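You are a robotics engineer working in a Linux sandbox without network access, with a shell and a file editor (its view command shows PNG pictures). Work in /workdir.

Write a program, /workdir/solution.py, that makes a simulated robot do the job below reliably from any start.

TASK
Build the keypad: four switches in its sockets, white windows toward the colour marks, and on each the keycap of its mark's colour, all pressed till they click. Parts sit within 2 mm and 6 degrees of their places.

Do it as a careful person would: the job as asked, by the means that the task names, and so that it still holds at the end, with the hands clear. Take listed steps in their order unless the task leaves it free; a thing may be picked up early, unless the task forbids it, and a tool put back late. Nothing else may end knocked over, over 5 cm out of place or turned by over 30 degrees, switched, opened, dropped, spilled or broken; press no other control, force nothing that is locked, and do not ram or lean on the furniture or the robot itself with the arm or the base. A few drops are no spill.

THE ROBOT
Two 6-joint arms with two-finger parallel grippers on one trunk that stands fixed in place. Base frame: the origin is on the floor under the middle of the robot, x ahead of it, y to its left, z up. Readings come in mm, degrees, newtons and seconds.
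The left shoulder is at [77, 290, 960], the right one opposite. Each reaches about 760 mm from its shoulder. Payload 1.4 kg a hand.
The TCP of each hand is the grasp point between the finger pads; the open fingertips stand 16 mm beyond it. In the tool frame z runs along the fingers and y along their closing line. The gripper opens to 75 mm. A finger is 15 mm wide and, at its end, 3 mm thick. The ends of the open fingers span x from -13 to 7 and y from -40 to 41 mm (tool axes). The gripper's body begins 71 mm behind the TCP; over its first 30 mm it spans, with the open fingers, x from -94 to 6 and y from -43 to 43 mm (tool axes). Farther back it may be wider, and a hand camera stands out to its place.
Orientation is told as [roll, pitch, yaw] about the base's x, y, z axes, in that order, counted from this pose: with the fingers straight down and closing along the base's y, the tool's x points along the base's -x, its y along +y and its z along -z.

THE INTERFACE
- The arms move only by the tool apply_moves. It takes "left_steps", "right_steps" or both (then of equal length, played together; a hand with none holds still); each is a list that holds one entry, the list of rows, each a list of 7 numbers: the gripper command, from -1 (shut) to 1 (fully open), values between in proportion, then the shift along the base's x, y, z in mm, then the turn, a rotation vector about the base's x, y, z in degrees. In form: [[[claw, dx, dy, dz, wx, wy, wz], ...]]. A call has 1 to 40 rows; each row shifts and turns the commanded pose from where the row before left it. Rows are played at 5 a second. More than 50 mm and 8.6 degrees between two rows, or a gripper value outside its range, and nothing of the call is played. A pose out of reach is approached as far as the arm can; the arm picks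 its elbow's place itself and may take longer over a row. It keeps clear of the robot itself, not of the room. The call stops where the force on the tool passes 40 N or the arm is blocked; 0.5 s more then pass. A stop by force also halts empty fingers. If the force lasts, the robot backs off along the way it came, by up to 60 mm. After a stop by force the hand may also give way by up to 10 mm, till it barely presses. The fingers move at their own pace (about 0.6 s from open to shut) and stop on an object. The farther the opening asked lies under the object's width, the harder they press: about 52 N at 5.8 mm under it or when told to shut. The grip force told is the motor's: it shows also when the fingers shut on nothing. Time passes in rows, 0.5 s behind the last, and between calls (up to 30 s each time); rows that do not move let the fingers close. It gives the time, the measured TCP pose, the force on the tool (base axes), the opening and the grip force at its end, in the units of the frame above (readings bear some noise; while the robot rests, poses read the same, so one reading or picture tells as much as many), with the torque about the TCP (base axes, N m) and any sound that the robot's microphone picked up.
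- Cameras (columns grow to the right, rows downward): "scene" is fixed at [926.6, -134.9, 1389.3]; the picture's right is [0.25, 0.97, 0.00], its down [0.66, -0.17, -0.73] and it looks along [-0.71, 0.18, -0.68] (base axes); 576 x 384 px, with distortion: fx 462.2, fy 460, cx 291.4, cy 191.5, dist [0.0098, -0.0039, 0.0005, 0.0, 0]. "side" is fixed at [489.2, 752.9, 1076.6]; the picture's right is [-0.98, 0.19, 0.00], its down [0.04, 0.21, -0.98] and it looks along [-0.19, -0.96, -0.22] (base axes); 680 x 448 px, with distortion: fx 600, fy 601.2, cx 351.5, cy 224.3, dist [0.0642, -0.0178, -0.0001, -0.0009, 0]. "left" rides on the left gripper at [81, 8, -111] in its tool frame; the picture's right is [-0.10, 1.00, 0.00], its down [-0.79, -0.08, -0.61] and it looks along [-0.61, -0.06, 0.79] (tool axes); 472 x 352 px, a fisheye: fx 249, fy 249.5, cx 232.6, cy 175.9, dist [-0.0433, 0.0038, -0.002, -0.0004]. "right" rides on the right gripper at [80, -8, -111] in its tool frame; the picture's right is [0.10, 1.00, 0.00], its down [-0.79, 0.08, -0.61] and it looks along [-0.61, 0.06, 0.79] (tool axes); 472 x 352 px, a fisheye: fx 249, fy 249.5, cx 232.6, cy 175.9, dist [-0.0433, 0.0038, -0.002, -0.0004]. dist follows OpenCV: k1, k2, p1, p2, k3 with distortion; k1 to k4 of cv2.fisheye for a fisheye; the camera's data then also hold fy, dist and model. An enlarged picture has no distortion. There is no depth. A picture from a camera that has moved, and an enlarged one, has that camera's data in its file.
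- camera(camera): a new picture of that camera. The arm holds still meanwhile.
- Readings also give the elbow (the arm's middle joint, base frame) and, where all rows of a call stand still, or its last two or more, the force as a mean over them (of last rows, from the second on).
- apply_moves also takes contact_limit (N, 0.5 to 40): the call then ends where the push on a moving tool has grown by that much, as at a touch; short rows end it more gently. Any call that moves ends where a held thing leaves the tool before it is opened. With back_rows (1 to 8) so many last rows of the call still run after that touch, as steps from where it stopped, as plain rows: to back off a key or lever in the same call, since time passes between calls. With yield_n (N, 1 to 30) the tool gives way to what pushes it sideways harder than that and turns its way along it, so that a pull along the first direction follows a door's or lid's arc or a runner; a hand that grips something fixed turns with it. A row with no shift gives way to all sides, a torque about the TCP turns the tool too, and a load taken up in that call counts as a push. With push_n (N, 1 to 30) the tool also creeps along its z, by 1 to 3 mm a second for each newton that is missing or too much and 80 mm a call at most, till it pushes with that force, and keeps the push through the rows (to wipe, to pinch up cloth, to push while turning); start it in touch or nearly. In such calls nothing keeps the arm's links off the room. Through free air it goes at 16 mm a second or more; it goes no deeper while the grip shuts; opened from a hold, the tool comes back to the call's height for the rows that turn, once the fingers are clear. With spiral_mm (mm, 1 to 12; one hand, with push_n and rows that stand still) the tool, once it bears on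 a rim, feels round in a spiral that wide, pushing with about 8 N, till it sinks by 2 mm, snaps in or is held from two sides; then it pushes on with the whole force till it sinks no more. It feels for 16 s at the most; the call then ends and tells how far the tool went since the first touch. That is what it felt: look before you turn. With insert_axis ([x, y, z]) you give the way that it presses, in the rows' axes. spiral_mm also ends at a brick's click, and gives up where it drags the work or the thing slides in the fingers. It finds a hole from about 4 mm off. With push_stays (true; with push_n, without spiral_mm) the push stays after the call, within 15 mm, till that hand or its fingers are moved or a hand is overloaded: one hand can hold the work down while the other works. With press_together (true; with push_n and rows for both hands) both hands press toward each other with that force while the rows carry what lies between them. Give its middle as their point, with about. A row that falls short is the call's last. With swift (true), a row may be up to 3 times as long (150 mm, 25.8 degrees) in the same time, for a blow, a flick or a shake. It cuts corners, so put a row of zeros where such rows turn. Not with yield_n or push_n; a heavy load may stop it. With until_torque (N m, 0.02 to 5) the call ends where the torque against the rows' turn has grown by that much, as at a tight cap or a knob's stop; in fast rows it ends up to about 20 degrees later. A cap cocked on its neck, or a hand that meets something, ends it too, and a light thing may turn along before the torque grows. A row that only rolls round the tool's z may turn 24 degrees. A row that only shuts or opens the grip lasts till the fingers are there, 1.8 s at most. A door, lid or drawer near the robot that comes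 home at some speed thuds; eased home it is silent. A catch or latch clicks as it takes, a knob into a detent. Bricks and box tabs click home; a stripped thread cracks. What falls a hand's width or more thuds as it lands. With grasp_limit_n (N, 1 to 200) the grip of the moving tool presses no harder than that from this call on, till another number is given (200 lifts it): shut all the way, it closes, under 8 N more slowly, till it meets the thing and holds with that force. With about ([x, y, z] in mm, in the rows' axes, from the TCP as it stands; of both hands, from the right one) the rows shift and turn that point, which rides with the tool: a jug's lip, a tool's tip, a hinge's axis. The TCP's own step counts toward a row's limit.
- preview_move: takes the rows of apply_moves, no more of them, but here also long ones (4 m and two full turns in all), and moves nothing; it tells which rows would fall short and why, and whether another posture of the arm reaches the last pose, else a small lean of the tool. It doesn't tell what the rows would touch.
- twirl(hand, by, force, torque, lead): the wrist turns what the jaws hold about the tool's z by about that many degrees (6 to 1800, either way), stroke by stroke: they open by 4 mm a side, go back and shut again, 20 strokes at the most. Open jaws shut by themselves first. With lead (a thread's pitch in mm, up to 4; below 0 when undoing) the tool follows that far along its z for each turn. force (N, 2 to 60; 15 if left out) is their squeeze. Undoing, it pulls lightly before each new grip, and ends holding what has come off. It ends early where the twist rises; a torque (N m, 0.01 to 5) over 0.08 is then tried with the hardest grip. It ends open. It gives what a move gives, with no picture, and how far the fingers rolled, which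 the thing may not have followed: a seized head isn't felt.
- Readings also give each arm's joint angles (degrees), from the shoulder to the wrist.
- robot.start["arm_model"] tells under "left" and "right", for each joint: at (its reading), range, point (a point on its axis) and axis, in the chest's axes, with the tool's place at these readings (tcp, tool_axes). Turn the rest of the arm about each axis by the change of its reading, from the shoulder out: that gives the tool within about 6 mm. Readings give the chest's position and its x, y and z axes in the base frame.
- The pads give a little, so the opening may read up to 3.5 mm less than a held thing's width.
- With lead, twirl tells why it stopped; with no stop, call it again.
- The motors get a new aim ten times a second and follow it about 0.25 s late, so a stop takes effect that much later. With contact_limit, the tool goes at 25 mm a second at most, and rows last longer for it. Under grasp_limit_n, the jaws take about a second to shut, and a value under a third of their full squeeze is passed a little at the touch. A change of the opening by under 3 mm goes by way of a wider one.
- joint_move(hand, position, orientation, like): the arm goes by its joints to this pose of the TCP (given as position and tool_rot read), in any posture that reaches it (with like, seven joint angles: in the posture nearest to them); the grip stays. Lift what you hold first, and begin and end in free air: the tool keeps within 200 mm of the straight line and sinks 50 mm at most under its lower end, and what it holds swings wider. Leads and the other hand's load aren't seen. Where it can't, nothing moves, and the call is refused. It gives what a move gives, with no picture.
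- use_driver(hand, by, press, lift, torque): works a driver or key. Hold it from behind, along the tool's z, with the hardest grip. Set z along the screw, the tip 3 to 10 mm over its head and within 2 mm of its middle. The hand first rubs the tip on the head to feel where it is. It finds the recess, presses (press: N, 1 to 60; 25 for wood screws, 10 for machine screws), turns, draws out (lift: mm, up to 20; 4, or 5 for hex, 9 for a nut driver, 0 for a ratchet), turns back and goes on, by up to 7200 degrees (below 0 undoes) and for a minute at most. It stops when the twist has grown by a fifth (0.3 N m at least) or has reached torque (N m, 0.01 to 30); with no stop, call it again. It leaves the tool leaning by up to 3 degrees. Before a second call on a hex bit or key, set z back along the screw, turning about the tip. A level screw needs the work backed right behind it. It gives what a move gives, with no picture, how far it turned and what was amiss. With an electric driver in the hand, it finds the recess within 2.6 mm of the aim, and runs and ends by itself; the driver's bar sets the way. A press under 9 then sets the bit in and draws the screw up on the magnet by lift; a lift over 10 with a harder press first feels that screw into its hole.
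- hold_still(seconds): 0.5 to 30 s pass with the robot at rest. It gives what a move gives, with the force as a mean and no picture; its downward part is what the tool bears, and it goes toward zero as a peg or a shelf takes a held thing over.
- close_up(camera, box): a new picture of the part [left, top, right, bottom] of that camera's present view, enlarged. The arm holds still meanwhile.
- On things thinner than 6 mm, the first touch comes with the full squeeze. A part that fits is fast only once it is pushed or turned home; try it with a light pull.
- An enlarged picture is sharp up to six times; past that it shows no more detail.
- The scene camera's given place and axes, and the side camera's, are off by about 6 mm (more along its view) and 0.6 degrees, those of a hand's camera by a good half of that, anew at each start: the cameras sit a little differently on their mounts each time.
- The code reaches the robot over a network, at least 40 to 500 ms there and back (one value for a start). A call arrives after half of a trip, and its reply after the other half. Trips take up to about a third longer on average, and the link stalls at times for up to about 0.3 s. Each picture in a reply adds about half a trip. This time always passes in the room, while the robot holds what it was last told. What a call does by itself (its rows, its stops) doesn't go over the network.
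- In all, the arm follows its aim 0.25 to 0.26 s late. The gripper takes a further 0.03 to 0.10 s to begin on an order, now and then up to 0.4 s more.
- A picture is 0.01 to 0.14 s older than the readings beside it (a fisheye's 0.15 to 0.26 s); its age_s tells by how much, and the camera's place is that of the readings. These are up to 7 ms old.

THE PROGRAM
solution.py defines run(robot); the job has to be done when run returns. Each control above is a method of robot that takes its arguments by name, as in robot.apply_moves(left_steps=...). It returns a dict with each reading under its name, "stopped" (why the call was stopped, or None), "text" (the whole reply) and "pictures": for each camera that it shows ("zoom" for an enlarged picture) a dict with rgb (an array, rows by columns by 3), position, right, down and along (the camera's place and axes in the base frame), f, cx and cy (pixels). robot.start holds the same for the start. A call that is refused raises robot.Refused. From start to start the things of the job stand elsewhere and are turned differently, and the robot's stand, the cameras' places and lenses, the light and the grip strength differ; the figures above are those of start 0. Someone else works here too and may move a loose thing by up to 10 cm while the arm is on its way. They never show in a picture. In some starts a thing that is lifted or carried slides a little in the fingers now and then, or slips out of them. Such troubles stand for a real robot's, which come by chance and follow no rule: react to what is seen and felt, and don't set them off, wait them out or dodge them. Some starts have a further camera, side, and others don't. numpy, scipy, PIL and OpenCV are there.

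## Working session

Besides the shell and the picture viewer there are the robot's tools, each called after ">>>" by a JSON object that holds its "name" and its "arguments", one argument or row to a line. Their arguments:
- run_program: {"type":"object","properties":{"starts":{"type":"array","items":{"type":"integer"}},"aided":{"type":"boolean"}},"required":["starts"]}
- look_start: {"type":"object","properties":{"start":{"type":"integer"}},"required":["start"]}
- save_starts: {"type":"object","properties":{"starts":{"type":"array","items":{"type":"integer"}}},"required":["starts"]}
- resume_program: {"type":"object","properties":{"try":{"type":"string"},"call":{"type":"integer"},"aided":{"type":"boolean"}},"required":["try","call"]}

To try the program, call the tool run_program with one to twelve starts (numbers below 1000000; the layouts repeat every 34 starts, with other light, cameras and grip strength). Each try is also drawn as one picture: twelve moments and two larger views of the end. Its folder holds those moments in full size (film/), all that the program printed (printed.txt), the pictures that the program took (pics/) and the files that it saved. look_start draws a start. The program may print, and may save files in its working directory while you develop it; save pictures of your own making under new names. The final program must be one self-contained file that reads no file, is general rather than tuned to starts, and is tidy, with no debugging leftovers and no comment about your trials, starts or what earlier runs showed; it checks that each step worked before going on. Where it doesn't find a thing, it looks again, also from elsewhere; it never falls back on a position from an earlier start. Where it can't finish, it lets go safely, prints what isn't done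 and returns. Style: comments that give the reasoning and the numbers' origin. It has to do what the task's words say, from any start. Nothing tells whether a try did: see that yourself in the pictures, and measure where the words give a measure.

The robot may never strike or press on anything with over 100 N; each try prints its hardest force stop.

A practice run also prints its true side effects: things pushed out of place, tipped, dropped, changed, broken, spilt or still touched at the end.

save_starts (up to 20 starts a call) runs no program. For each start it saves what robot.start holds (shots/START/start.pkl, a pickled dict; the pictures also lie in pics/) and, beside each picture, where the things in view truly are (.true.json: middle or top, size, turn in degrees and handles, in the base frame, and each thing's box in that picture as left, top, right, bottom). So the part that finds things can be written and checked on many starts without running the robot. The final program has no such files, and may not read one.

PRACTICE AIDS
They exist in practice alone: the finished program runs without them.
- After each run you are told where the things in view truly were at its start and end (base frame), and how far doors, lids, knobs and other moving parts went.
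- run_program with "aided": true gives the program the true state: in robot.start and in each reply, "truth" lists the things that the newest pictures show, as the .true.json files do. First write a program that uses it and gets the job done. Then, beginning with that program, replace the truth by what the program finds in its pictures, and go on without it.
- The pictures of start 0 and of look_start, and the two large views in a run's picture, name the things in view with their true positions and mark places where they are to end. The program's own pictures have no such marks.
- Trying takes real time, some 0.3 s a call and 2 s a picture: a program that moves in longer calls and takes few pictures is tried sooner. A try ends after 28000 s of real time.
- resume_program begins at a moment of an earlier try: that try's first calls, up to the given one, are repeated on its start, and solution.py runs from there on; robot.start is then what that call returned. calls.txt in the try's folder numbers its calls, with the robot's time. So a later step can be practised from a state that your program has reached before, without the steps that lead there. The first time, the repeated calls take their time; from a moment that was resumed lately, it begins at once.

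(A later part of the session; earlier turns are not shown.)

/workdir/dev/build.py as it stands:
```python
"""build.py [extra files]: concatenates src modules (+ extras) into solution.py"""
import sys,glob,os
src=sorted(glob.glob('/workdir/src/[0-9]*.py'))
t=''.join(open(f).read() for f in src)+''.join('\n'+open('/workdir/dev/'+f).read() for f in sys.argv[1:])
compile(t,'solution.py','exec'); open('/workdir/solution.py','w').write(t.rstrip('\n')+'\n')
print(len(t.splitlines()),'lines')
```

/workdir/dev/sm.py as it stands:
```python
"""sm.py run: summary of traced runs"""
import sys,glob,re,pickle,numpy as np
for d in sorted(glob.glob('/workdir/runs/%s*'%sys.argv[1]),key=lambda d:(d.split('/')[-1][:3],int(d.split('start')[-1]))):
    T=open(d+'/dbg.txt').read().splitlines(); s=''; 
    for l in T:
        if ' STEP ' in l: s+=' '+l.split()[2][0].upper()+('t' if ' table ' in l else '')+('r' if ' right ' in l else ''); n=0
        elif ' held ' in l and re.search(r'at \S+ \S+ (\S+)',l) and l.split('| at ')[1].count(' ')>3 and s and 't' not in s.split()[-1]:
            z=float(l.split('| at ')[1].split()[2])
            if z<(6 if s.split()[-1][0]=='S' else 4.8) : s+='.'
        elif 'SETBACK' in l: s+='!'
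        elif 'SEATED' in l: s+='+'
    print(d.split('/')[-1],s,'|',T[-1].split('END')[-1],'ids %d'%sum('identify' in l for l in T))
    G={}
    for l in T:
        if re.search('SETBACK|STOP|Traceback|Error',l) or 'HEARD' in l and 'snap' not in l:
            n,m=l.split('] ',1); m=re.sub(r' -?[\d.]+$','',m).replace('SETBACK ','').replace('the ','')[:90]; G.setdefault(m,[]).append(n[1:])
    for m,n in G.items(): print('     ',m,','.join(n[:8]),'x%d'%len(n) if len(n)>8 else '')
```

>>> {"name": "run_program", "arguments": {
  "starts": [3415,253,287,276,283,266,255,260]
}}

```text
start 3415: the program ran to its end; ended at 1327 s after 598 calls; force stops 0; side effects: none; picture: runs/039_start3415/film.png
truly, at the start (base frame, mm): keypad case middle [526.0, -92.0, 759.0], turned -47.0 degrees; key switch middle [426.0, 147.0, 759.0], turned -91.0 degrees; key switch middle [493.0, 94.0, 759.0], turned -36.0 degrees; key switch middle [555.0, 116.0, 759.0], turned -171.0 degrees; key switch middle [613.0, -98.0, 759.0], turned -60.0 degrees; green keycap middle [441.0, 99.0, 755.0], turned -123.0 degrees; red keycap middle [507.0, 133.0, 755.0], turned -142.0 degrees; blue keycap middle [647.0, 4.0, 755.0], turned -57.0 degrees; yellow keycap middle [424.0, -12.0, 755.0], turned -105.0 degrees; pair of tweezers middle [304.0, 518.0, 755.0], turned -89.0 degrees; tweezer leg middle [311.0, 507.0, 755.0], turned to -0.0 degrees (shut 0.0, open 4.0); swivel cap middle [304.0, 586.0, 758.0], turned to -0.0 degrees (shut 0.0, open 360.0); inner frame middle [344.0, 566.0, 757.0], turned -78.0 degrees; flex contact pad middle [263.0, 650.0, 783.0], turned to 1.5 degrees (shut 0.0, open 50.0); ribbon loop middle [229.0, 649.0, 781.0], turned to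 -0.0 degrees (shut 0.0, open 50.0); ribbon cable middle [210.0, 644.0, 777.0], turned to 0.1 degrees (shut 0.0, open 50.0)
truly, at the end (base frame, mm): keypad case middle [527.0, -90.0, 759.0], turned -46.0 degrees; key switch middle [512.0, -65.0, 769.0], turned -46.0 degrees; key switch middle [525.0, -79.0, 769.0], turned -46.0 degrees; key switch middle [538.0, -92.0, 769.0], turned -46.0 degrees; key switch middle [551.0, -106.0, 769.0], turned -46.0 degrees; green keycap middle [512.0, -65.0, 779.0], turned 134.0 degrees; red keycap middle [525.0, -79.0, 779.0], turned 133.0 degrees; blue keycap middle [538.0, -92.0, 779.0], turned -136.0 degrees; yellow keycap middle [551.0, -106.0, 779.0], turned -136.0 degrees; pair of tweezers middle [304.0, 518.0, 755.0], turned -89.0 degrees; tweezer leg middle [311.0, 507.0, 755.0], turned to -0.0 degrees (shut 0.0, open 4.0); inner frame middle [344.0, 566.0, 757.0], turned -78.0 degrees; swivel cap middle [304.0, 586.0, 758.0], turned to -0.0 degrees (shut 0.0, open 360.0); red circuit board middle [555.0, 244.0, 753.0], turned -45.0 degrees; red screwdriver middle [320.0, 643.0, 757.0], turned -106.0 degrees; flex contact pad middle [263.0, 650.0, 783.0], turned to 1.5 degrees (shut 0.0, open 50.0)
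truly, parts that move: tweezer leg turns from 0 (shut) to 4 (open) degrees: -0 at the start, -0 to -0 on the way, -0 at the end; swivel cap turns from 0 (shut) to 360 (open) degrees: -0 at the start, -0 to -0 on the way, -0 at the end; flex contact pad turns from 0 (shut) to 50 (open) degrees: 1.5 at the start, 1.5 to 1.5 on the way, 1.5 at the end; ribbon loop turns from 0 (shut) to 50 (open) degrees: -0 at the start, -0 to -0 on the way, -0 at the end; ribbon cable turns from 0 (shut) to 50 (open) degrees: 0.1 at the start, 0.1 to 0.1 on the way, 0.1 at the end; test key slides from 0 (shut) to 2 (open) mm: -0 at the start, -0 to -0 on the way, -0 at the end; heat key slides from 0 (shut) to 2 (open) mm: -0 at the start, -0 to -0 on the way, -0 at the end; top pedestal drawer slides from 0 (shut) to 455 (open) mm: 0 at the start, 0 to 0 on the way, 0 at the end
Setback: the fingers do not get round the switch
Setback: the yellow keycap is not where it was
All four switches and keycaps are home.

start 253: the program ran to its end; ended at 1041 s after 542 calls; force stops 0; side effects: none; picture: runs/039_start253/film.png
truly, at the start (base frame, mm): keypad case middle [526.0, -92.0, 759.0], turned -47.0 degrees; key switch middle [426.0, 147.0, 759.0], turned -91.0 degrees; key switch middle [493.0, 94.0, 759.0], turned -36.0 degrees; key switch middle [555.0, 116.0, 759.0], turned -171.0 degrees; key switch middle [613.0, -98.0, 759.0], turned -60.0 degrees; green keycap middle [441.0, 99.0, 755.0], turned -123.0 degrees; red keycap middle [507.0, 133.0, 755.0], turned -142.0 degrees; blue keycap middle [647.0, 4.0, 755.0], turned -57.0 degrees; yellow keycap middle [424.0, -12.0, 755.0], turned -105.0 degrees; pair of tweezers middle [304.0,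 518.0, 755.0], turned -89.0 degrees; tweezer leg middle [311.0, 507.0, 755.0], turned to -0.0 degrees (shut 0.0, open 4.0); swivel cap middle [304.0, 586.0, 758.0], turned to -0.0 degrees (shut 0.0, open 360.0); inner frame middle [344.0, 566.0, 757.0], turned -78.0 degrees; flex contact pad middle [263.0, 650.0, 783.0], turned to 1.5 degrees (shut 0.0, open 50.0); ribbon loop middle [229.0, 649.0, 781.0], turned to -0.0 degrees (shut 0.0, open 50.0); ribbon cable middle [210.0, 644.0, 777.0], turned to 0.1 degrees (shut 0.0, open 50.0)
truly, at the end (base frame, mm): keypad case middle [526.0, -90.0, 759.0], turned -46.0 degrees; key switch middle [511.0, -65.0, 769.0], turned -46.0 degrees; key switch middle [525.0, -78.0, 769.0], turned -46.0 degrees; key switch middle [538.0, -92.0, 769.0], turned -46.0 degrees; key switch middle [551.0, -106.0, 769.0], turned -44.0 degrees; green keycap middle [511.0, -65.0, 779.0], turned 134.0 degrees; red keycap middle [525.0, -78.0, 779.0], turned -135.0 degrees; blue keycap middle [538.0, -92.0, 779.0], turned -136.0 degrees; yellow keycap middle [551.0, -106.0, 779.0], turned -135.0 degrees; pair of tweezers middle [304.0, 518.0, 755.0], turned -89.0 degrees; tweezer leg middle [311.0, 507.0, 755.0], turned to -0.0 degrees (shut 0.0, open 4.0); inner frame middle [344.0, 566.0, 757.0], turned -78.0 degrees; swivel cap middle [304.0, 586.0, 758.0], turned to -0.0 degrees (shut 0.0, open 360.0); red circuit board middle [555.0, 244.0, 753.0], turned -45.0 degrees; red screwdriver middle [320.0, 643.0, 757.0], turned -106.0 degrees; flex contact pad middle [263.0, 650.0, 783.0], turned to 1.5 degrees (shut 0.0, open 50.0)
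truly, parts that move: tweezer leg turns from 0 (shut) to 4 (open) degrees: -0 at the start, -0 to -0 on the way, -0 at the end; swivel cap turns from 0 (shut) to 360 (open) degrees: -0 at the start, -0 to -0 on the way, -0 at the end; flex contact pad turns from 0 (shut) to 50 (open) degrees: 1.5 at the start, 1.5 to 1.5 on the way, 1.5 at the end; ribbon loop turns from 0 (shut) to 50 (open) degrees: -0 at the start, -0 to -0 on the way, -0 at the end; ribbon cable turns from 0 (shut) to 50 (open) degrees: 0.1 at the start, 0.1 to 0.1 on the way, 0.1 at the end; test key slides from 0 (shut) to 2 (open) mm: -0 at the start, -0 to -0 on the way, -0 at the end; heat key slides from 0 (shut) to 2 (open) mm: -0 at the start, -0 to -0 on the way, -0 at the end; top pedestal drawer slides from 0 (shut) to 455 (open) mm: 0 at the start, 0 to 0 on the way, 0 at the end
Setback: the fingers do not get round the blue keycap
All four switches and keycaps are home.

start 287: the program ran to its end; ended at 1471 s after 807 calls; force stops 0; side effects: none; picture: runs/039_start287/film.png
truly, at the start (base frame, mm): keypad case middle [526.0, -92.0, 759.0], turned -47.0 degrees; key switch middle [426.0, 147.0, 759.0], turned -91.0 degrees; key switch middle [493.0, 94.0, 759.0], turned -36.0 degrees; key switch middle [555.0, 116.0, 759.0], turned -171.0 degrees; key switch middle [613.0, -98.0, 759.0], turned -60.0 degrees; green keycap middle [441.0, 99.0, 755.0], turned -123.0 degrees; red keycap middle [507.0, 133.0, 755.0], turned -142.0 degrees; blue keycap middle [647.0, 5.0, 755.0], turned -57.0 degrees; yellow keycap middle [424.0, -12.0, 755.0], turned -105.0 degrees; red circuit board middle [555.0, 244.0, 753.0], turned -45.0 degrees; switch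 holder middle [571.0, -1.0, 754.0], turned -45.0 degrees; antistatic brush middle [616.0, 159.0, 758.0], turned -37.0 degrees; pair of tweezers middle [304.0, 519.0, 755.0], turned -89.0 degrees; tweezer leg middle [311.0, 507.0, 755.0], turned to -0.0 degrees (shut 0.0, open 4.0)
truly, at the end (base frame, mm): keypad case middle [527.0, -91.0, 759.0], turned -45.0 degrees; key switch middle [512.0, -65.0, 769.0], turned -45.0 degrees; key switch middle [525.0, -79.0, 769.0], turned -45.0 degrees; key switch middle [538.0, -92.0, 769.0], turned -46.0 degrees; key switch middle [552.0, -106.0, 769.0], turned -45.0 degrees; green keycap middle [512.0, -65.0, 779.0], turned 134.0 degrees; red keycap middle [525.0, -79.0, 779.0], turned -135.0 degrees; blue keycap middle [538.0, -92.0, 779.0], turned 44.0 degrees; yellow keycap middle [552.0, -106.0, 779.0], turned -137.0 degrees; pair of tweezers middle [304.0, 519.0, 755.0], turned -89.0 degrees; tweezer leg middle [311.0, 507.0, 755.0], turned to -0.0 degrees (shut 0.0, open 4.0); inner frame middle [343.0, 566.0, 757.0], turned -78.0 degrees; swivel cap middle [304.0, 586.0, 758.0], turned to -0.0 degrees (shut 0.0, open 360.0); red circuit board middle [555.0, 244.0, 753.0], turned -45.0 degrees; red screwdriver middle [320.0, 643.0, 757.0], turned -106.0 degrees; flex contact pad middle [263.0, 650.0, 783.0], turned to 1.5 degrees (shut 0.0, open 50.0)
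truly, parts that move: tweezer leg turns from 0 (shut) to 4 (open) degrees: -0 at the start, -0 to -0 on the way, -0 at the end; test key slides from 0 (shut) to 2 (open) mm: -0 at the start, -0 to -0 on the way, -0 at the end; heat key slides from 0 (shut) to 2 (open) mm: -0 at the start, -0 to -0 on the way, -0 at the end; top pedestal drawer slides from 0 (shut) to 455 (open) mm: 0 at the start, 0 to 0 on the way, 0 at the end; swivel cap turns from 0 (shut) to 360 (open) degrees: -0 at the start, -0 to -0 on the way, -0 at the end; flex contact pad turns from 0 (shut) to 50 (open) degrees: 1.5 at the start, 1.5 to 1.5 on the way, 1.5 at the end
Setback: the case is not where it was
Setback: the yellow keycap is not where it was
Setback: the blue keycap does not go in
Setback: the fingers do not get round the blue keycap
All four switches and keycaps are home.

start 276: the program ran to its end; ended at 1309 s after 657 calls; force stops 0; side effects: none; picture: runs/039_start276/film.png
truly, at the start (base frame, mm): keypad case middle [488.0, 37.0, 759.0], turned -111.0 degrees; key switch middle [409.0, 120.0, 759.0], turned -91.0 degrees; key switch middle [579.0, 186.0, 759.0], turned 110.0 degrees; key switch middle [563.0, 1.0, 759.0], turned 10.0 degrees; key switch middle [605.0, 154.0, 759.0], turned 152.0 degrees; green keycap middle [536.0, 205.0, 755.0], turned -35.0 degrees; red keycap middle [438.0, 209.0, 755.0], turned 146.0 degrees; blue keycap middle [650.0, 104.0, 755.0], turned -24.0 degrees; yellow keycap middle [419.0, 271.0, 755.0], turned 76.0 degrees; red circuit board middle [520.0, 350.0, 753.0], turned -45.0 degrees; switch holder middle [536.0, 105.0, 754.0], turned -45.0 degrees; antistatic brush middle [581.0, 264.0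, 758.0], turned -37.0 degrees; parts tray middle [684.0, 182.0, 758.0], turned -45.0 degrees; pair of tweezers middle [269.0, 625.0, 755.0], turned -89.0 degrees; tweezer leg middle [275.0, 613.0, 755.0], turned to -0.0 degrees (shut 0.0, open 4.0)
truly, at the end (base frame, mm): keypad case middle [490.0, 36.0, 759.0], turned -111.0 degrees; key switch middle [487.0, 7.0, 769.0], turned -111.0 degrees; key switch middle [494.0, 25.0, 769.0], turned -111.0 degrees; key switch middle [507.0, 60.0, 769.0], turned -110.0 degrees; key switch middle [500.0, 43.0, 769.0], turned -111.0 degrees; green keycap middle [507.0, 60.0, 779.0], turned -110.0 degrees; red keycap middle [500.0, 43.0, 779.0], turned 159.0 degrees; blue keycap middle [494.0, 25.0, 779.0], turned -109.0 degrees; yellow keycap middle [487.0, 7.0, 779.0], turned -22.0 degrees; red circuit board middle [520.0, 350.0, 753.0], turned -45.0 degrees; pair of tweezers middle [269.0, 625.0, 755.0], turned -89.0 degrees; tweezer leg middle [275.0, 613.0, 755.0], turned to -0.0 degrees (shut 0.0, open 4.0); antistatic brush middle [581.0, 264.0, 758.0], turned -37.0 degrees; switch holder middle [536.0, 105.0, 754.0], turned -45.0 degrees; inner frame middle [308.0, 672.0, 757.0], turned -78.0 degrees; swivel cap middle [269.0, 692.0, 758.0], turned to -0.0 degrees (shut 0.0, open 360.0)
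truly, parts that move: tweezer leg turns from 0 (shut) to 4 (open) degrees: -0 at the start, -0 to -0 on the way, -0 at the end; top pedestal drawer slides from 0 (shut) to 455 (open) mm: 0 at the start, 0 to 0 on the way, 0 at the end; swivel cap turns from 0 (shut) to 360 (open) degrees: -0 at the start, -0 to -0 on the way, -0 at the end; heat key slides from 0 (shut) to 2 (open) mm: -0 at the start, -0 to -0 on the way, -0 at the end
Setback: the case is not where it was
Setback: the switch has shifted in the fingers too far to be seated
Setback: the green keycap is not where it was
All four switches and keycaps are home.

start 283: the program ran to its end; ended at 865 s after 498 calls; force stops 0; side effects: none; picture: runs/039_start283/film.png
truly, at the start (base frame, mm): keypad case middle [489.0, -81.0, 759.0], turned -92.0 degrees; key switch middle [639.0, -30.0, 759.0], turned -22.0 degrees; key switch middle [603.0, -126.0, 759.0], turned -67.0 degrees; key switch middle [415.0, -24.0, 759.0], turned -21.0 degrees; key switch middle [521.0, 96.0, 759.0], turned -122.0 degrees; green keycap middle [600.0, -29.0, 755.0], turned 19.0 degrees; red keycap middle [483.0, 114.0, 755.0], turned 170.0 degrees; blue keycap middle [566.0, 115.0, 755.0], turned -70.0 degrees; yellow keycap middle [500.0, 37.0, 755.0], turned -98.0 degrees; switch holder middle [553.0, -55.0, 754.0], turned -90.0 degrees
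truly, at the end (base frame, mm): keypad case middle [489.0, -81.0, 759.0], turned -92.0 degrees; key switch middle [497.0, -52.0, 769.0], turned -92.0 degrees; key switch middle [497.0, -72.0, 769.0], turned -92.0 degrees; key switch middle [495.0, -110.0, 769.0], turned -93.0 degrees; key switch middle [496.0, -91.0, 769.0], turned -92.0 degrees; green keycap middle [497.0, -52.0, 779.0], turned 88.0 degrees; red keycap middle [497.0, -72.0, 779.0], turned 177.0 degrees; blue keycap middle [496.0, -91.0, 779.0], turned -90.0 degrees; yellow keycap middle [495.0, -110.0, 779.0], turned -93.0 degrees; switch holder middle [553.0, -55.0, 754.0], turned -90.0 degrees
truly, parts that move: heat key slides from 0 (shut) to 2 (open) mm: -0 at the start, -0 to -0 on the way, -0 at the end; top pedestal drawer slides from 0 (shut) to 455 (open) mm: 0 at the start, 0 to 0 on the way, 0 at the end
Setback: the green keycap is not where it was
All four switches and keycaps are home.

start 266: the program ran to its end; ended at 826 s after 504 calls; force stops 0; side effects: none; picture: runs/039_start266/film.png
truly, at the start (base frame, mm): keypad case middle [417.0, -30.0, 759.0], turned -61.0 degrees; key switch middle [518.0, 105.0, 759.0], turned 140.0 degrees; key switch middle [574.0, 54.0, 759.0], turned -105.0 degrees; key switch middle [551.0, 24.0, 759.0], turned -173.0 degrees; key switch middle [327.0, 53.0, 759.0], turned -123.0 degrees; green keycap middle [322.0, 134.0, 755.0], turned 69.0 degrees; red keycap middle [481.0, -158.0, 755.0], turned -59.0 degrees; blue keycap middle [439.0, 82.0, 755.0], turned -62.0 degrees; yellow keycap middle [630.0, -12.0, 755.0], turned 92.0 degrees; red circuit board middle [484.0, 244.0, 753.0], turned -45.0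 degrees; switch holder middle [501.0, -1.0, 754.0], turned -45.0 degrees; antistatic brush middle [546.0, 159.0, 758.0], turned -37.0 degrees; parts tray middle [648.0, 76.0, 758.0], turned -45.0 degrees; test key middle [538.0, 434.0, 768.0], slid to -0.0 (shut 0.0, open 2.0); tweezer leg middle [240.0, 507.0, 755.0], turned to -0.0 degrees (shut 0.0, open 4.0); pair of tweezers middle [234.0, 519.0, 755.0], turned -89.0 degrees
truly, at the end (base frame, mm): keypad case middle [418.0, -30.0, 759.0], turned -61.0 degrees; key switch middle [419.0, -19.0, 769.0], turned -61.0 degrees; key switch middle [410.0, -2.0, 769.0], turned -62.0 degrees; key switch middle [428.0, -35.0, 769.0], turned -61.0 degrees; key switch middle [438.0, -52.0, 769.0], turned -61.0 degrees; green keycap middle [410.0, -2.0, 779.0], turned 119.0 degrees; red keycap middle [419.0, -19.0, 779.0], turned -152.0 degrees; blue keycap middle [428.0, -35.0, 779.0], turned -151.0 degrees; yellow keycap middle [438.0, -52.0, 779.0], turned -152.0 degrees; tweezer leg middle [240.0, 507.0, 755.0], turned to -0.0 degrees (shut 0.0, open 4.0); pair of tweezers middle [234.0, 519.0, 755.0], turned -89.0 degrees; red circuit board middle [484.0, 244.0, 753.0], turned -45.0 degrees; inner frame middle [273.0, 566.0, 757.0], turned -78.0 degrees; test key middle [538.0, 434.0, 768.0], slid to -0.0 (shut 0.0, open 2.0); swivel cap middle [233.0, 586.0, 758.0], turned to -0.0 degrees (shut 0.0, open 360.0); battery tester middle [539.0, 468.0, 759.0], turned -45.0 degrees
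truly, parts that move: test key slides from 0 (shut) to 2 (open) mm: -0 at the start, -0 to -0 on the way, -0 at the end; tweezer leg turns from 0 (shut) to 4 (open) degrees: -0 at the start, -0 to -0 on the way, -0 at the end; heat key slides from 0 (shut) to 2 (open) mm: -0 at the start, -0 to -0 on the way, -0 at the end; top pedestal drawer slides from 0 (shut) to 455 (open) mm: 0 at the start, 0 to 0 on the way, 0 at the end; swivel cap turns from 0 (shut) to 360 (open) degrees: -0 at the start, -0 to -0 on the way, -0 at the end
All four switches and keycaps are home.

start 255: the program ran to its end; ended at 917 s after 542 calls; force stops 0; side effects: none; picture: runs/039_start255/film.png
truly, at the start (base frame, mm): keypad case middle [575.0, 37.0, 759.0], turned 72.0 degrees; key switch middle [413.0, -27.0, 759.0], turned -50.0 degrees; key switch middle [509.0, -57.0, 759.0], turned -69.0 degrees; key switch middle [354.0, 8.0, 759.0], turned 34.0 degrees; key switch middle [464.0, 49.0, 759.0], turned -22.0 degrees; green keycap middle [434.0, 83.0, 755.0], turned 166.0 degrees; red keycap middle [320.0, -43.0, 755.0], turned 170.0 degrees; blue keycap middle [277.0, -63.0, 755.0], turned 22.0 degrees; yellow keycap middle [462.0, -106.0, 755.0], turned 55.0 degrees; switch holder middle [423.0, -76.0, 754.0], turned -135.0 degrees; parts tray middle [500.0, -224.0, 758.0], turned -135.0 degrees; antistatic brush middle [583.0, -121.0, 758.0], turned -127.0 degrees; heat key middle [568.0, -262.0, 770.0], slid to -0.0 (shut 0.0, open 2.0)
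truly, at the end (base frame, mm): keypad case middle [577.0, 38.0, 759.0], turned 72.0 degrees; key switch middle [567.0, 31.0, 769.0], turned 72.0 degrees; key switch middle [579.0, 68.0, 769.0], turned 72.0 degrees; key switch middle [561.0, 13.0, 769.0], turned 71.0 degrees; key switch middle [573.0, 50.0, 769.0], turned 71.0 degrees; green keycap middle [561.0, 13.0, 779.0], turned -109.0 degrees; red keycap middle [567.0, 31.0, 779.0], turned 161.0 degrees; blue keycap middle [573.0, 50.0, 779.0], turned -107.0 degrees; yellow keycap middle [579.0, 68.0, 779.0], turned 71.0 degrees; parts tray middle [500.0, -224.0, 758.0], turned -135.0 degrees; heat key middle [568.0, -262.0, 770.0], slid to -0.0 (shut 0.0, open 2.0); switch holder middle [423.0, -76.0, 754.0], turned -135.0 degrees; antistatic brush middle [583.0, -121.0, 758.0], turned -127.0 degrees; screen warmer middle [681.0, -256.0, 761.0], turned -135.0 degrees
truly, parts that move: heat key slides from 0 (shut) to 2 (open) mm: -0 at the start, -0 to -0 on the way, -0 at the end; top pedestal drawer slides from 0 (shut) to 455 (open) mm: 0 at the start, 0 to 0 on the way, 0 at the end; test key slides from 0 (shut) to 2 (open) mm: -0 at the start, -0 to -0 on the way, -0 at the end; tweezer leg turns from 0 (shut) to 4 (open) degrees: -0 at the start, -0 to -0 on the way, -0 at the end
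Setback: the blue keycap does not go in
Setback: the fingers do not get round the yellow keycap
All four switches and keycaps are home.

start 260: the program ran to its end; ended at 1074 s after 536 calls; force stops 0; side effects: none; picture: runs/039_start260/film.png
truly, at the start (base frame, mm): keypad case middle [532.0, 7.0, 759.0], turned 124.0 degrees; key switch middle [405.0, 165.0, 759.0], turned -82.0 degrees; key switch middle [597.0, 106.0, 759.0], turned -136.0 degrees; key switch middle [626.0, 134.0, 759.0], turned 42.0 degrees; key switch middle [564.0, 163.0, 759.0], turned 32.0 degrees; green keycap middle [414.0, 253.0, 755.0], turned 14.0 degrees; red keycap middle [337.0, 197.0, 755.0], turned -136.0 degrees; blue keycap middle [355.0, 241.0, 755.0], turned 176.0 degrees; yellow keycap middle [385.0, 205.0, 755.0], turned 11.0 degrees; red circuit board middle [520.0, 350.0, 753.0], turned -45.0 degrees; antistatic brush middle [581.0, 265.0, 758.0], turned -37.0 degrees; switch holder middle [536.0, 105.0, 754.0], turned -45.0 degrees; tweezer leg middle [275.0, 613.0, 755.0], turned to -0.0 degrees (shut 0.0, open 4.0); pair of tweezers middle [269.0, 625.0, 755.0], turned -89.0 degrees; test key middle [573.0, 540.0, 768.0], slid to -0.0 (shut 0.0, open 2.0); parts tray middle [684.0, 182.0, 758.0], turned -45.0 degrees
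truly, at the end (base frame, mm): keypad case middle [533.0, 4.0, 759.0], turned 124.0 degrees; key switch middle [532.0, -7.0, 769.0], turned 124.0 degrees; key switch middle [511.0, 24.0, 769.0], turned 124.0 degrees; key switch middle [543.0, -23.0, 769.0], turned 125.0 degrees; key switch middle [522.0, 8.0, 769.0], turned 125.0 degrees; green keycap middle [543.0, -23.0, 779.0], turned -55.0 degrees; red keycap middle [532.0, -7.0, 779.0], turned -145.0 degrees; blue keycap middle [522.0, 8.0, 779.0], turned 34.0 degrees; yellow keycap middle [511.0, 24.0, 779.0], turned -56.0 degrees; red circuit board middle [520.0, 350.0, 753.0], turned -45.0 degrees; pair of tweezers middle [269.0, 625.0, 755.0], turned -89.0 degrees; tweezer leg middle [275.0, 613.0, 755.0], turned to -0.0 degrees (shut 0.0, open 4.0); antistatic brush middle [581.0, 265.0, 758.0], turned -37.0 degrees; switch holder middle [536.0, 105.0, 754.0], turned -45.0 degrees; test key middle [573.0, 540.0, 768.0], slid to -0.0 (shut 0.0, open 2.0); inner frame middle [308.0, 672.0, 757.0], turned -78.0 degrees
truly, parts that move: tweezer leg turns from 0 (shut) to 4 (open) degrees: -0 at the start, -0 to -0 on the way, -0 at the end; test key slides from 0 (shut) to 2 (open) mm: -0 at the start, -0 to -0 on the way, -0 at the end; heat key slides from 0 (shut) to 2 (open) mm: -0 at the start, -0 to -0 on the way, -0 at the end; top pedestal drawer slides from 0 (shut) to 455 (open) mm: 0 at the start, 0 to 0 on the way, 0 at the end
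Setback: the switch is not where it was
All four switches and keycaps are home.
```

```bash
cd /workdir/dev; python3 sm.py 039; cd ../runs; for s in 3415 253 287; do echo == $s; grep -A7 "STEP blue keycap (6" 039_start$s/dbg.txt | cut -c1-150 | head -24; done
```

```text
039_start253  S.+ S.+ St Sr.+ Str Sr.+ Gr.+ R.+ Yr.+ Br! Br.....+ |  [] cpu 134 real 1064 ids 28
      fingers do not get round blue keycap 427 
039_start255  Sr.+ Sr.+ Sr.+ Str Sr....+ Gr.+ Rr.+ Br.......! Br.+ Yr! Yr.+ |  [] cpu 74 real 885 ids 9
      blue keycap does not go in 357 
      fingers do not get round yellow keycap 435 
039_start260  S.+ St! St S.+ St S..+ St S...+ Y.+ B.+ R.+ G.+ |  [] cpu 143 real 1046 ids 32
      switch is not where it was 99 
039_start266  Sr.+ Sr.+ St Sr.+ St Sr.+ Rr.+ B.+ G.+ Yr.+ |  [] cpu 85 real 809 ids 26
039_start276 ! Sr! Sr.+ St Sr.+ St Sr.+ St Sr.+ Rr.+ Yt Yr.+ Gt! Gt Gr.+ Bt Br.+ |  [] cpu 101 real 1199 ids 21
      case is not where it was 27 
      switch has shifted in fingers too far to be seated 96 
      green keycap is not where it was 448 
039_start283  Sr.+ Sr.+ Str Sr.+ S.+ Yr.+ Gr! Gr.+ Rr.+ B.+ |  [] cpu 95 real 845 ids 19
      green keycap is not where it was 310 
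039_start287  S.+ S.+ St Sr...+ Str Sr.+ Gr.+ Yr! Yr! Yr.+ R.+ Bt Br.......! Br! Br.+ |  [] cpu 153 real 1405 ids 30
      case is not where it was 365 
      yellow keycap is not where it was 405 
      HEARD pop 552 
      blue keycap does not go in 569 
      fingers do not get round blue keycap 601 
039_start3415  S.+ S..+ St Sr.+ Str! Str Sr..+ Gr.+ Yr! Yr.+ R.+ Bt Br.+ |  [] cpu 140 real 1189 ids 32
      fingers do not get round switch 270 
      yellow keycap is not where it was 382 
== 3415
[460] STEP blue keycap (651 -4 747.5 h32 t1) left pitch 49>49 table (460 -40 749.6 h120 t0) cost 20.6 t1012
[466]  part 0.94 -0.6 -2.3 2.7 -1.0 -0.1 -0.5 | miss -0.9 -3.2 -27.2
[468]  part 0.92 -0.7 -1.4 -0.8 -0.0 -0.3 0.6 | miss -0.8 -1.4 -18.4
[470]  part 0.85 0.7 -0.9 -0.3 -0.3 -0.1 -0.5 | miss -0.7 -1.8 0.2
[473]  part 0.83 -1.1 -1.5 0.3 -0.0 0.1 -0.6 | miss -1.2 -1.7 -0.5
[476]  part 0.93 0.1 -0.2 -0.4 -0.1 0.0 -0.9 | miss -0.0 -0.8 0.2
[478]  grip 16.8
[480]  held 0.89 0.2 -0.2 0.4 -0.1 0.2 0.0 | at  F-2
== 253
[409] STEP blue keycap (647 -1 751.1 h32 t1) right pitch 43>43 key1 (538 -105 776.4 h-47 t0) cost 31.2 t826
[413]  part 0.88 1.6 -5.8 1.3 -0.4 -1.1 0.7 | miss 2.4 -6.1 -28.1
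[415]  part 0.94 1.3 -2.9 1.1 0.4 -0.4 0.1 | miss 3.6 -3.8 -10.0
[417]  part 0.89 -0.1 -0.2 -0.9 0.2 -0.0 0.8 | miss -0.3 -1.8 -2.9
[420]  part 0.85 -0.2 0.3 -0.4 0.3 -0.0 0.8 | miss -0.1 -0.5 -2.1
[423]  part 0.90 -0.0 -0.5 -0.3 -0.4 -0.0 -1.6 | miss -0.5 -0.8 -2.8
[426]  part 0.88 -0.7 0.9 -0.3 -0.0 0.1 0.1 | miss -2.1 0.0 -3.6
[427] SETBACK the fingers do not get round the blue keycap 0.72
[427] STEP blue keycap (649 -9 751.6 h32 t1) right pitch 42>41 key1 (538 -105 776.4 h-47 t0) cost 21.8 t853
[431]  part 0.95 0.2 0.7 2.1 -0.5 0.5 -0.1 | miss 2.7 2.0 -23.2
[433]  part 0.95 -0.1 1.8 -0.5 0.2 -0.4 0.1 | miss -0.6 1.1 -14.3
[435]  part 0.90 0.2 -0.4 -0.2 0.3 -0.2 0.1 | miss -1.5 0.6 -2.8
[438]  part 0.81 -0.4 0.6 0.1 0.4 0.1 1.2 | miss 0.9 0.1 0.6
[440]  grip 16.8
[442]  held 0.81 2.8 -0.0 1.1 -0.4 -0.2 0.2 | at  F-2
[445] case right 0.81 -1.3 2.4 -0.6 0.8 -0.4 0.0
== 287
[488] STEP blue keycap (650 -5 747.6 h32 t1) left pitch 49>49 table (460 -40 749.1 h120 t0) cost 19.5 t932
[494]  part 0.92 -0.1 -2.1 2.5 -0.8 -0.1 -0.7 | miss -2.0 -1.0 -28.0
[496]  part 0.90 0.4 1.1 0.2 -0.2 -0.3 0.3 | miss 0.9 0.6 -11.7
[498]  part 0.83 1.3 -0.9 -0.3 -0.1 0.2 -1.1 | miss -0.1 -0.2 -1.5
[501]  part 0.82 -0.6 -0.7 -0.2 0.0 -0.1 0.0 | miss 0.7 -0.7 -1.9
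[504]  part 0.85 0.4 0.5 0.1 -0.1 0.1 -0.3 | miss 0.5 1.0 0.2
[506]  grip 16.8
[508]  held 0.84 -0.1 -0.2 0.5 -0.3 0.5 0.3 | at  F-1
```

```bash
cd /workdir/runs; awk -F'[][]' '$2>=312 && $2<=400' 039_start255/dbg.txt | cut -c1-140; echo; awk -F'[][]' '$2>=521 && $2<=660' 039_start287/dbg.txt | cut -c1-140
```

```text
[316] HEARD snap
[317]  push F6 drift 1.0 steps 4
[317] SEATED red keycap Fmax 6
[317] STEP blue keycap (269 -64 743.3 h22 t1) right pitch 44>45 key1 (565 50 768.0 h-18 t1) cost 8.9 t545
[321]  part 0.97 2.0 2.8 4.9 2.0 0.3 0.5 | miss 2.0 2.2 -24.7
[323]  part 0.94 0.4 -1.2 0.2 0.6 0.0 -0.2 | miss 0.2 -1.2 -13.7
[325]  part 0.91 -0.2 0.4 0.0 0.0 0.3 1.4 | miss -0.2 -0.1 0.1
[327]  grip 16.9
[329]  held 0.87 -0.2 0.2 1.0 0.5 0.2 0.5 | at  F-2
[332] case right 0.77 0.3 -0.8 0.1 0.1 0.3 -0.2
[332]  held 0.84 -0.1 -0.0 -0.1 0.2 1.9 0.3 | at -0.1 -1.0 24.4 0.4 -1.8 0.6 F1
[334]  held 0.80 0.0 0.0 0.1 0.2 -0.4 -0.0 | at -0.3 -0.7 14.7 0.0 -0.8 0.1 F-2
[336]  held 0.73 0.0 0.1 0.1 0.0 -0.3 0.1 | at 0.6 -0.5 9.6 -0.3 -0.3 0.1 F-2
[338]  held 0.81 -0.0 0.0 -0.0 0.4 0.1 0.9 | at 0.0 0.1 3.3 0.1 -0.1 1.6 F1
[341]  held 0.69 0.0 -0.0 0.0 -0.0 0.1 0.3 | at 0.1 0.1 2.6 0.3 0.2 0.7 F1
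[344]  held 0.79 0.0 -0.0 -0.0 0.1 0.0 -0.3 | at -0.3 0.3 3.9 -0.2 0.2 0.3 F1
[347]  held 0.81 -0.1 0.1 0.0 0.3 -0.6 -0.2 | at -2.7 2.4 2.7 -0.3 0.9 -0.2 F2
[350]  held 0.80 -0.0 0.0 0.1 0.1 -0.0 0.1 | at 1.0 1.9 4.5 -0.1 0.4 -0.1 F0
[353]  held 0.59 -0.0 -0.1 0.2 -0.4 0.3 0.1 | at 0.3 -0.2 2.9 0.2 -0.4 -0.3 F0
[356]  held 0.67 -0.0 -0.0 -0.0 0.0 -0.0 0.2 | at 0.7 -0.3 2.5 0.3 -0.5 -0.2 F1
[357] SETBACK the blue keycap does not go in 0.67
[358]  grip 16.8
[361]  held 0.55 0.1 0.1 0.0 0.7 -0.3 -0.9 | at  F2
[369]  part 0.94 -0.6 -1.6 3.9 -0.3 -0.4 -4.0 | miss -1.4 0.2 -25.5
[369] STEP blue keycap (381 -22 746.5 h-124 t1) right pitch 45>45 key1 (565 49 767.4 h-108 t1) cost 11.3 t631
[373]  part 0.90 -1.0 -0.4 2.5 0.7 0.8 0.5 | miss -0.9 -1.4 -28.3
[375]  part 0.89 0.3 -0.3 -0.4 0.5 -0.3 0.0 | miss -0.7 0.5 -14.3
[377]  part 0.82 1.0 1.7 -0.4 0.7 -0.5 -0.1 | miss 1.1 2.0 -0.2
[380]  part 0.80 -0.4 0.9 0.0 -0.0 -0.1 -0.1 | miss 0.6 1.7 0.3
[383]  part 0.77 -0.1 -0.2 0.2 0.0 0.1 -0.0 | miss -0.2 0.5 0.3
[385]  grip 16.8
[387]  held 0.85 -0.0 -0.0 0.5 -1.2 0.0 -0.7 | at  F-1
[390] case right 0.78 1.4 -1.3 -0.1 -0.3 0.2 -0.2
[390]  held 0.86 -0.2 -0.1 -0.1 -0.3 1.6 -0.1 | at -0.5 -0.7 26.0 0.0 -1.1 -0.1 F-1
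[392]  held 0.85 0.0 0.1 0.0 0.3 -0.4 0.1 | at 1.5 -0.6 14.6 -0.4 -0.6 0.5 F-0
[394]  held 0.77 0.1 0.0 0.1 -0.1 -0.2 -0.1 | at 0.5 0.3 9.7 -0.1 -0.0 -0.1 F-1
[396]  held 0.71 -0.0 -0.1 -0.0 0.0 -0.4 0.2 | at -0.3 0.3 1.4 0.1 0.6 0.1 F2

[526]  part 1.00 -3.0 1.4 -2.9 -0.8 0.7 0.4 | miss -2.2 0.4 -33.8
[528]  part 1.00 -0.2 -0.3 -0.3 -0.1 0.1 0.0 | miss -2.6 -1.8 -14.0
[530]  part 0.92 0.5 -0.7 0.1 0.1 0.2 -0.0 | miss -0.7 -0.3 1.0
[532]  grip 16.8
[534]  held 0.98 -0.1 -0.1 1.1 0.1 1.0 0.4 | at  F-1
[537] case right 0.85 -1.1 0.2 -1.0 0.1 -0.1 -0.1
[537]  held 0.98 -0.1 0.1 0.0 -0.0 0.1 -0.1 | at -0.5 -2.6 26.9 0.2 0.0 0.2 F-1
[539]  held 0.97 -0.0 -0.1 -0.0 -0.0 0.1 -0.1 | at 2.3 1.4 14.7 0.7 -0.1 0.2 F-1
[542]  held 0.97 0.0 0.0 -0.1 -0.1 -0.1 0.0 | at 1.3 -2.2 20.1 -0.3 0.0 -0.2 F1
[545]  held 0.97 0.0 0.0 0.1 -0.0 0.2 -0.1 | at 1.7 1.4 15.4 -0.1 0.2 -0.2 F-0
[548]  held 0.97 -0.0 -0.1 -0.1 -0.0 -0.0 0.0 | at -0.3 -0.6 10.8 -0.3 0.5 0.1 F0
[550]  held 0.92 0.0 0.1 0.0 -0.0 0.0 0.0 | at -1.0 -0.2 4.4 -0.2 0.7 0.1 F5
[552] HEARD pop
[553]  held 0.96 0.0 0.0 -0.0 0.0 0.0 0.0 | at -0.3 -0.4 2.5 -0.0 0.4 0.3 F4
[556]  held 0.92 -0.0 -0.0 -0.0 0.0 0.0 0.0 | at -0.5 -0.1 2.7 -0.0 0.5 0.0 F4
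[559]  held 0.94 -0.0 0.0 -0.1 0.0 -0.0 0.1 | at -0.4 -0.3 3.1 -0.1 0.2 0.0 F1
[562]  held 0.93 0.1 0.0 0.0 0.1 -0.0 -0.1 | at -0.2 -0.1 2.6 0.2 -0.2 -0.2 F2
[565]  held 0.96 -0.1 -0.0 -0.0 -0.0 -0.0 0.0 | at -0.6 -0.5 2.8 0.0 -0.1 -0.1 F3
[568]  held 0.92 0.1 0.1 0.1 0.0 0.0 0.0 | at -0.3 -0.0 2.7 -0.2 0.3 -0.1 F3
[569] SETBACK the blue keycap does not go in 0.92
[570]  grip 16.8
[573]  held 0.96 -0.0 -0.0 -0.0 0.0 0.0 -0.1 | at  F0
[583]  part 0.99 -0.2 0.4 -0.5 -0.3 -0.0 -0.0 | miss -0.5 0.4 -25.4
[583] STEP blue keycap (460 -41 748.7 h120 t0) right pitch 30>29 key1 (536 -103 771.3 h-47 t1) cost 3.5 t1120
[587]  part 0.92 0.3 0.9 0.8 0.6 0.0 0.1 | miss -0.6 -0.1 -30.0
[589]  part 0.86 0.4 -0.4 0.1 0.6 0.2 -0.6 | miss 1.2 0.5 -13.3
[591]  part 0.74 -1.3 2.1 -2.0 -0.6 -0.2 -1.0 | miss -2.2 2.0 -3.1
[594]  part 0.54 -1.5 1.6 0.2 -0.0 0.1 0.8 | miss -2.1 0.9 -0.7
[597]  part 0.58 -0.8 1.6 -0.9 -0.4 -0.1 -0.6 | miss -2.5 2.6 -1.5
[600]  part 0.54 1.8 -3.1 1.5 0.7 0.3 1.4 | miss 1.0 -2.2 -0.2
[601] SETBACK the fingers do not get round the blue keycap 0.54
[601] STEP blue keycap (459 -38 748.4 h120 t1) right pitch 29>29 key1 (536 -103 771.3 h133 t1) cost 3.4 t1147
[605]  part 0.94 0.3 -2.0 -0.6 -1.2 -0.7 -0.0 | miss 1.7 -2.6 -32.4
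[607]  part 0.94 -0.0 0.0 0.3 -0.2 0.2 -0.3 | miss 0.1 0.3 -11.7
[609]  part 0.87 -0.1 0.4 -0.1 -0.1 -0.2 0.3 | miss -0.5 -0.8 -2.3
[612]  part 0.86 0.6 -0.8 -0.0 -0.2 -0.0 -0.2 | miss -0.1 -1.0 -0.7
[614]  grip 16.8
[616]  held 0.84 0.3 0.0 0.0 -0.6 0.0 -0.1 | at  F-1
[619] case right 0.77 1.0 -0.3 2.2 -0.1 -1.0 -0.1
[619]  held 0.85 -0.1 -0.0 -0.2 0.3 1.0 0.1 | at -0.4 -0.8 23.6 0.4 -2.0 0.2 F1
[621] case right 0.75 -0.9 2.1 0.9 0.1 -0.1 0.3
[621]  held 0.84 0.1 0.0 0.1 -0.2 -0.3 -0.1 | at -3.0 1.4 13.2 0.8 -0.8 0.0 F-1
[624] case right 0.74 -0.5 0.5 -0.4 0.0 0.0 0.0
[624]  held 0.81 -0.0 -0.0 0.0 -0.3 0.1 -0.1 | at -0.5 -1.7 19.6 0.1 -0.2 -0.3 F-0
[626]  held 0.81 -0.1 -0.1 -0.0 -0.0 -0.1 -0.1 | at 0.5 0.2 10.1 0.1 0.1 -0.2 F1
[628]  held 0.60 0.4 -0.1 0.1 -0.4 0.0 -1.0 | at -1.6 0.1 0.5 -0.0 0.3 -1.8 F3
[635] case right 0.89 2.1 -2.5 -0.1 -0.8 0.6 -0.2
[635]  seat blue keycap open 0.97 0.3 0.2 1.8 0.1 0.8 -0.2 right p20
[640] HEARD snap
[641]  push F6 drift 1.2 steps 3
[641] SEATED blue keycap Fmax 6
[641] CHECK
[645] case right 0.91 -0.4 0.2 0.3 -0.1 -0.1 0.2
[645]  seat yellow keycap twisted 1.00 -0.1 -0.2 -0.2 0.2 0.4 5.6 right p20
[645] STRAIGHTEN
[649] case right 0.74 -0.5 1.4 -0.2 0.6 -0.3 -0.2
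[651] case right 0.74 0.4 -0.2 0.8 0.1 -0.1 -0.0
[653] case right 0.73 -0.8 0.5 -0.8 0.0 -0.0 0.1
[658] HEARD snap
[658]  grip 16.8
```

```bash
cd /workdir/dev; python3 build.py; cd ..; diff solution_037.bak solution.py; awk 'length>120' solution.py | wc -l; grep -n "open(\|pickle\|dbg\|truth" solution.py; python3 -c "import ast;ast.parse(open('solution.py').read())"; md5sum solution.py; ls runs | grep -c "start9000"
```

```text
1621 lines
964c964,966
<     upright = [fingertip(pitch, kind.tips, kind.waist - kind.tips) for pitch in range(PITCHES[0] + 1, PITCHES[1], 5)]
---
>     # At full stretch each degree of pitch gains 3 mm of reach and lowers the camera as much, so steps are finer there.
>     upright = [fingertip(pitch, kind.tips, kind.waist - kind.tips)
>                for pitch in (*range(PITCHES[0] + 1, 35, 5), *range(35, PITCHES[1] + 5, 2))]
978c980
<     # A cap on its back must be turned by 75 degrees in one go, so the limits are stretched a little.
---
>     # The limits may be stretched a little, for the farthest parts and to turn a cap on its back by 75 degrees.
982c984
<     cost += (pitch / np.where(pitch > 0, 30, 15)) ** 2 + (roll / 10) ** 2
---
>     cost += (pitch / np.where(pitch > 0, 30, 15)) ** 2 + np.maximum(0, pitch - PITCHES[1]) / 2 + (roll / 10) ** 2
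0
fe38cb580e53c5674a8279a9b9d19847  solution.py
0
```

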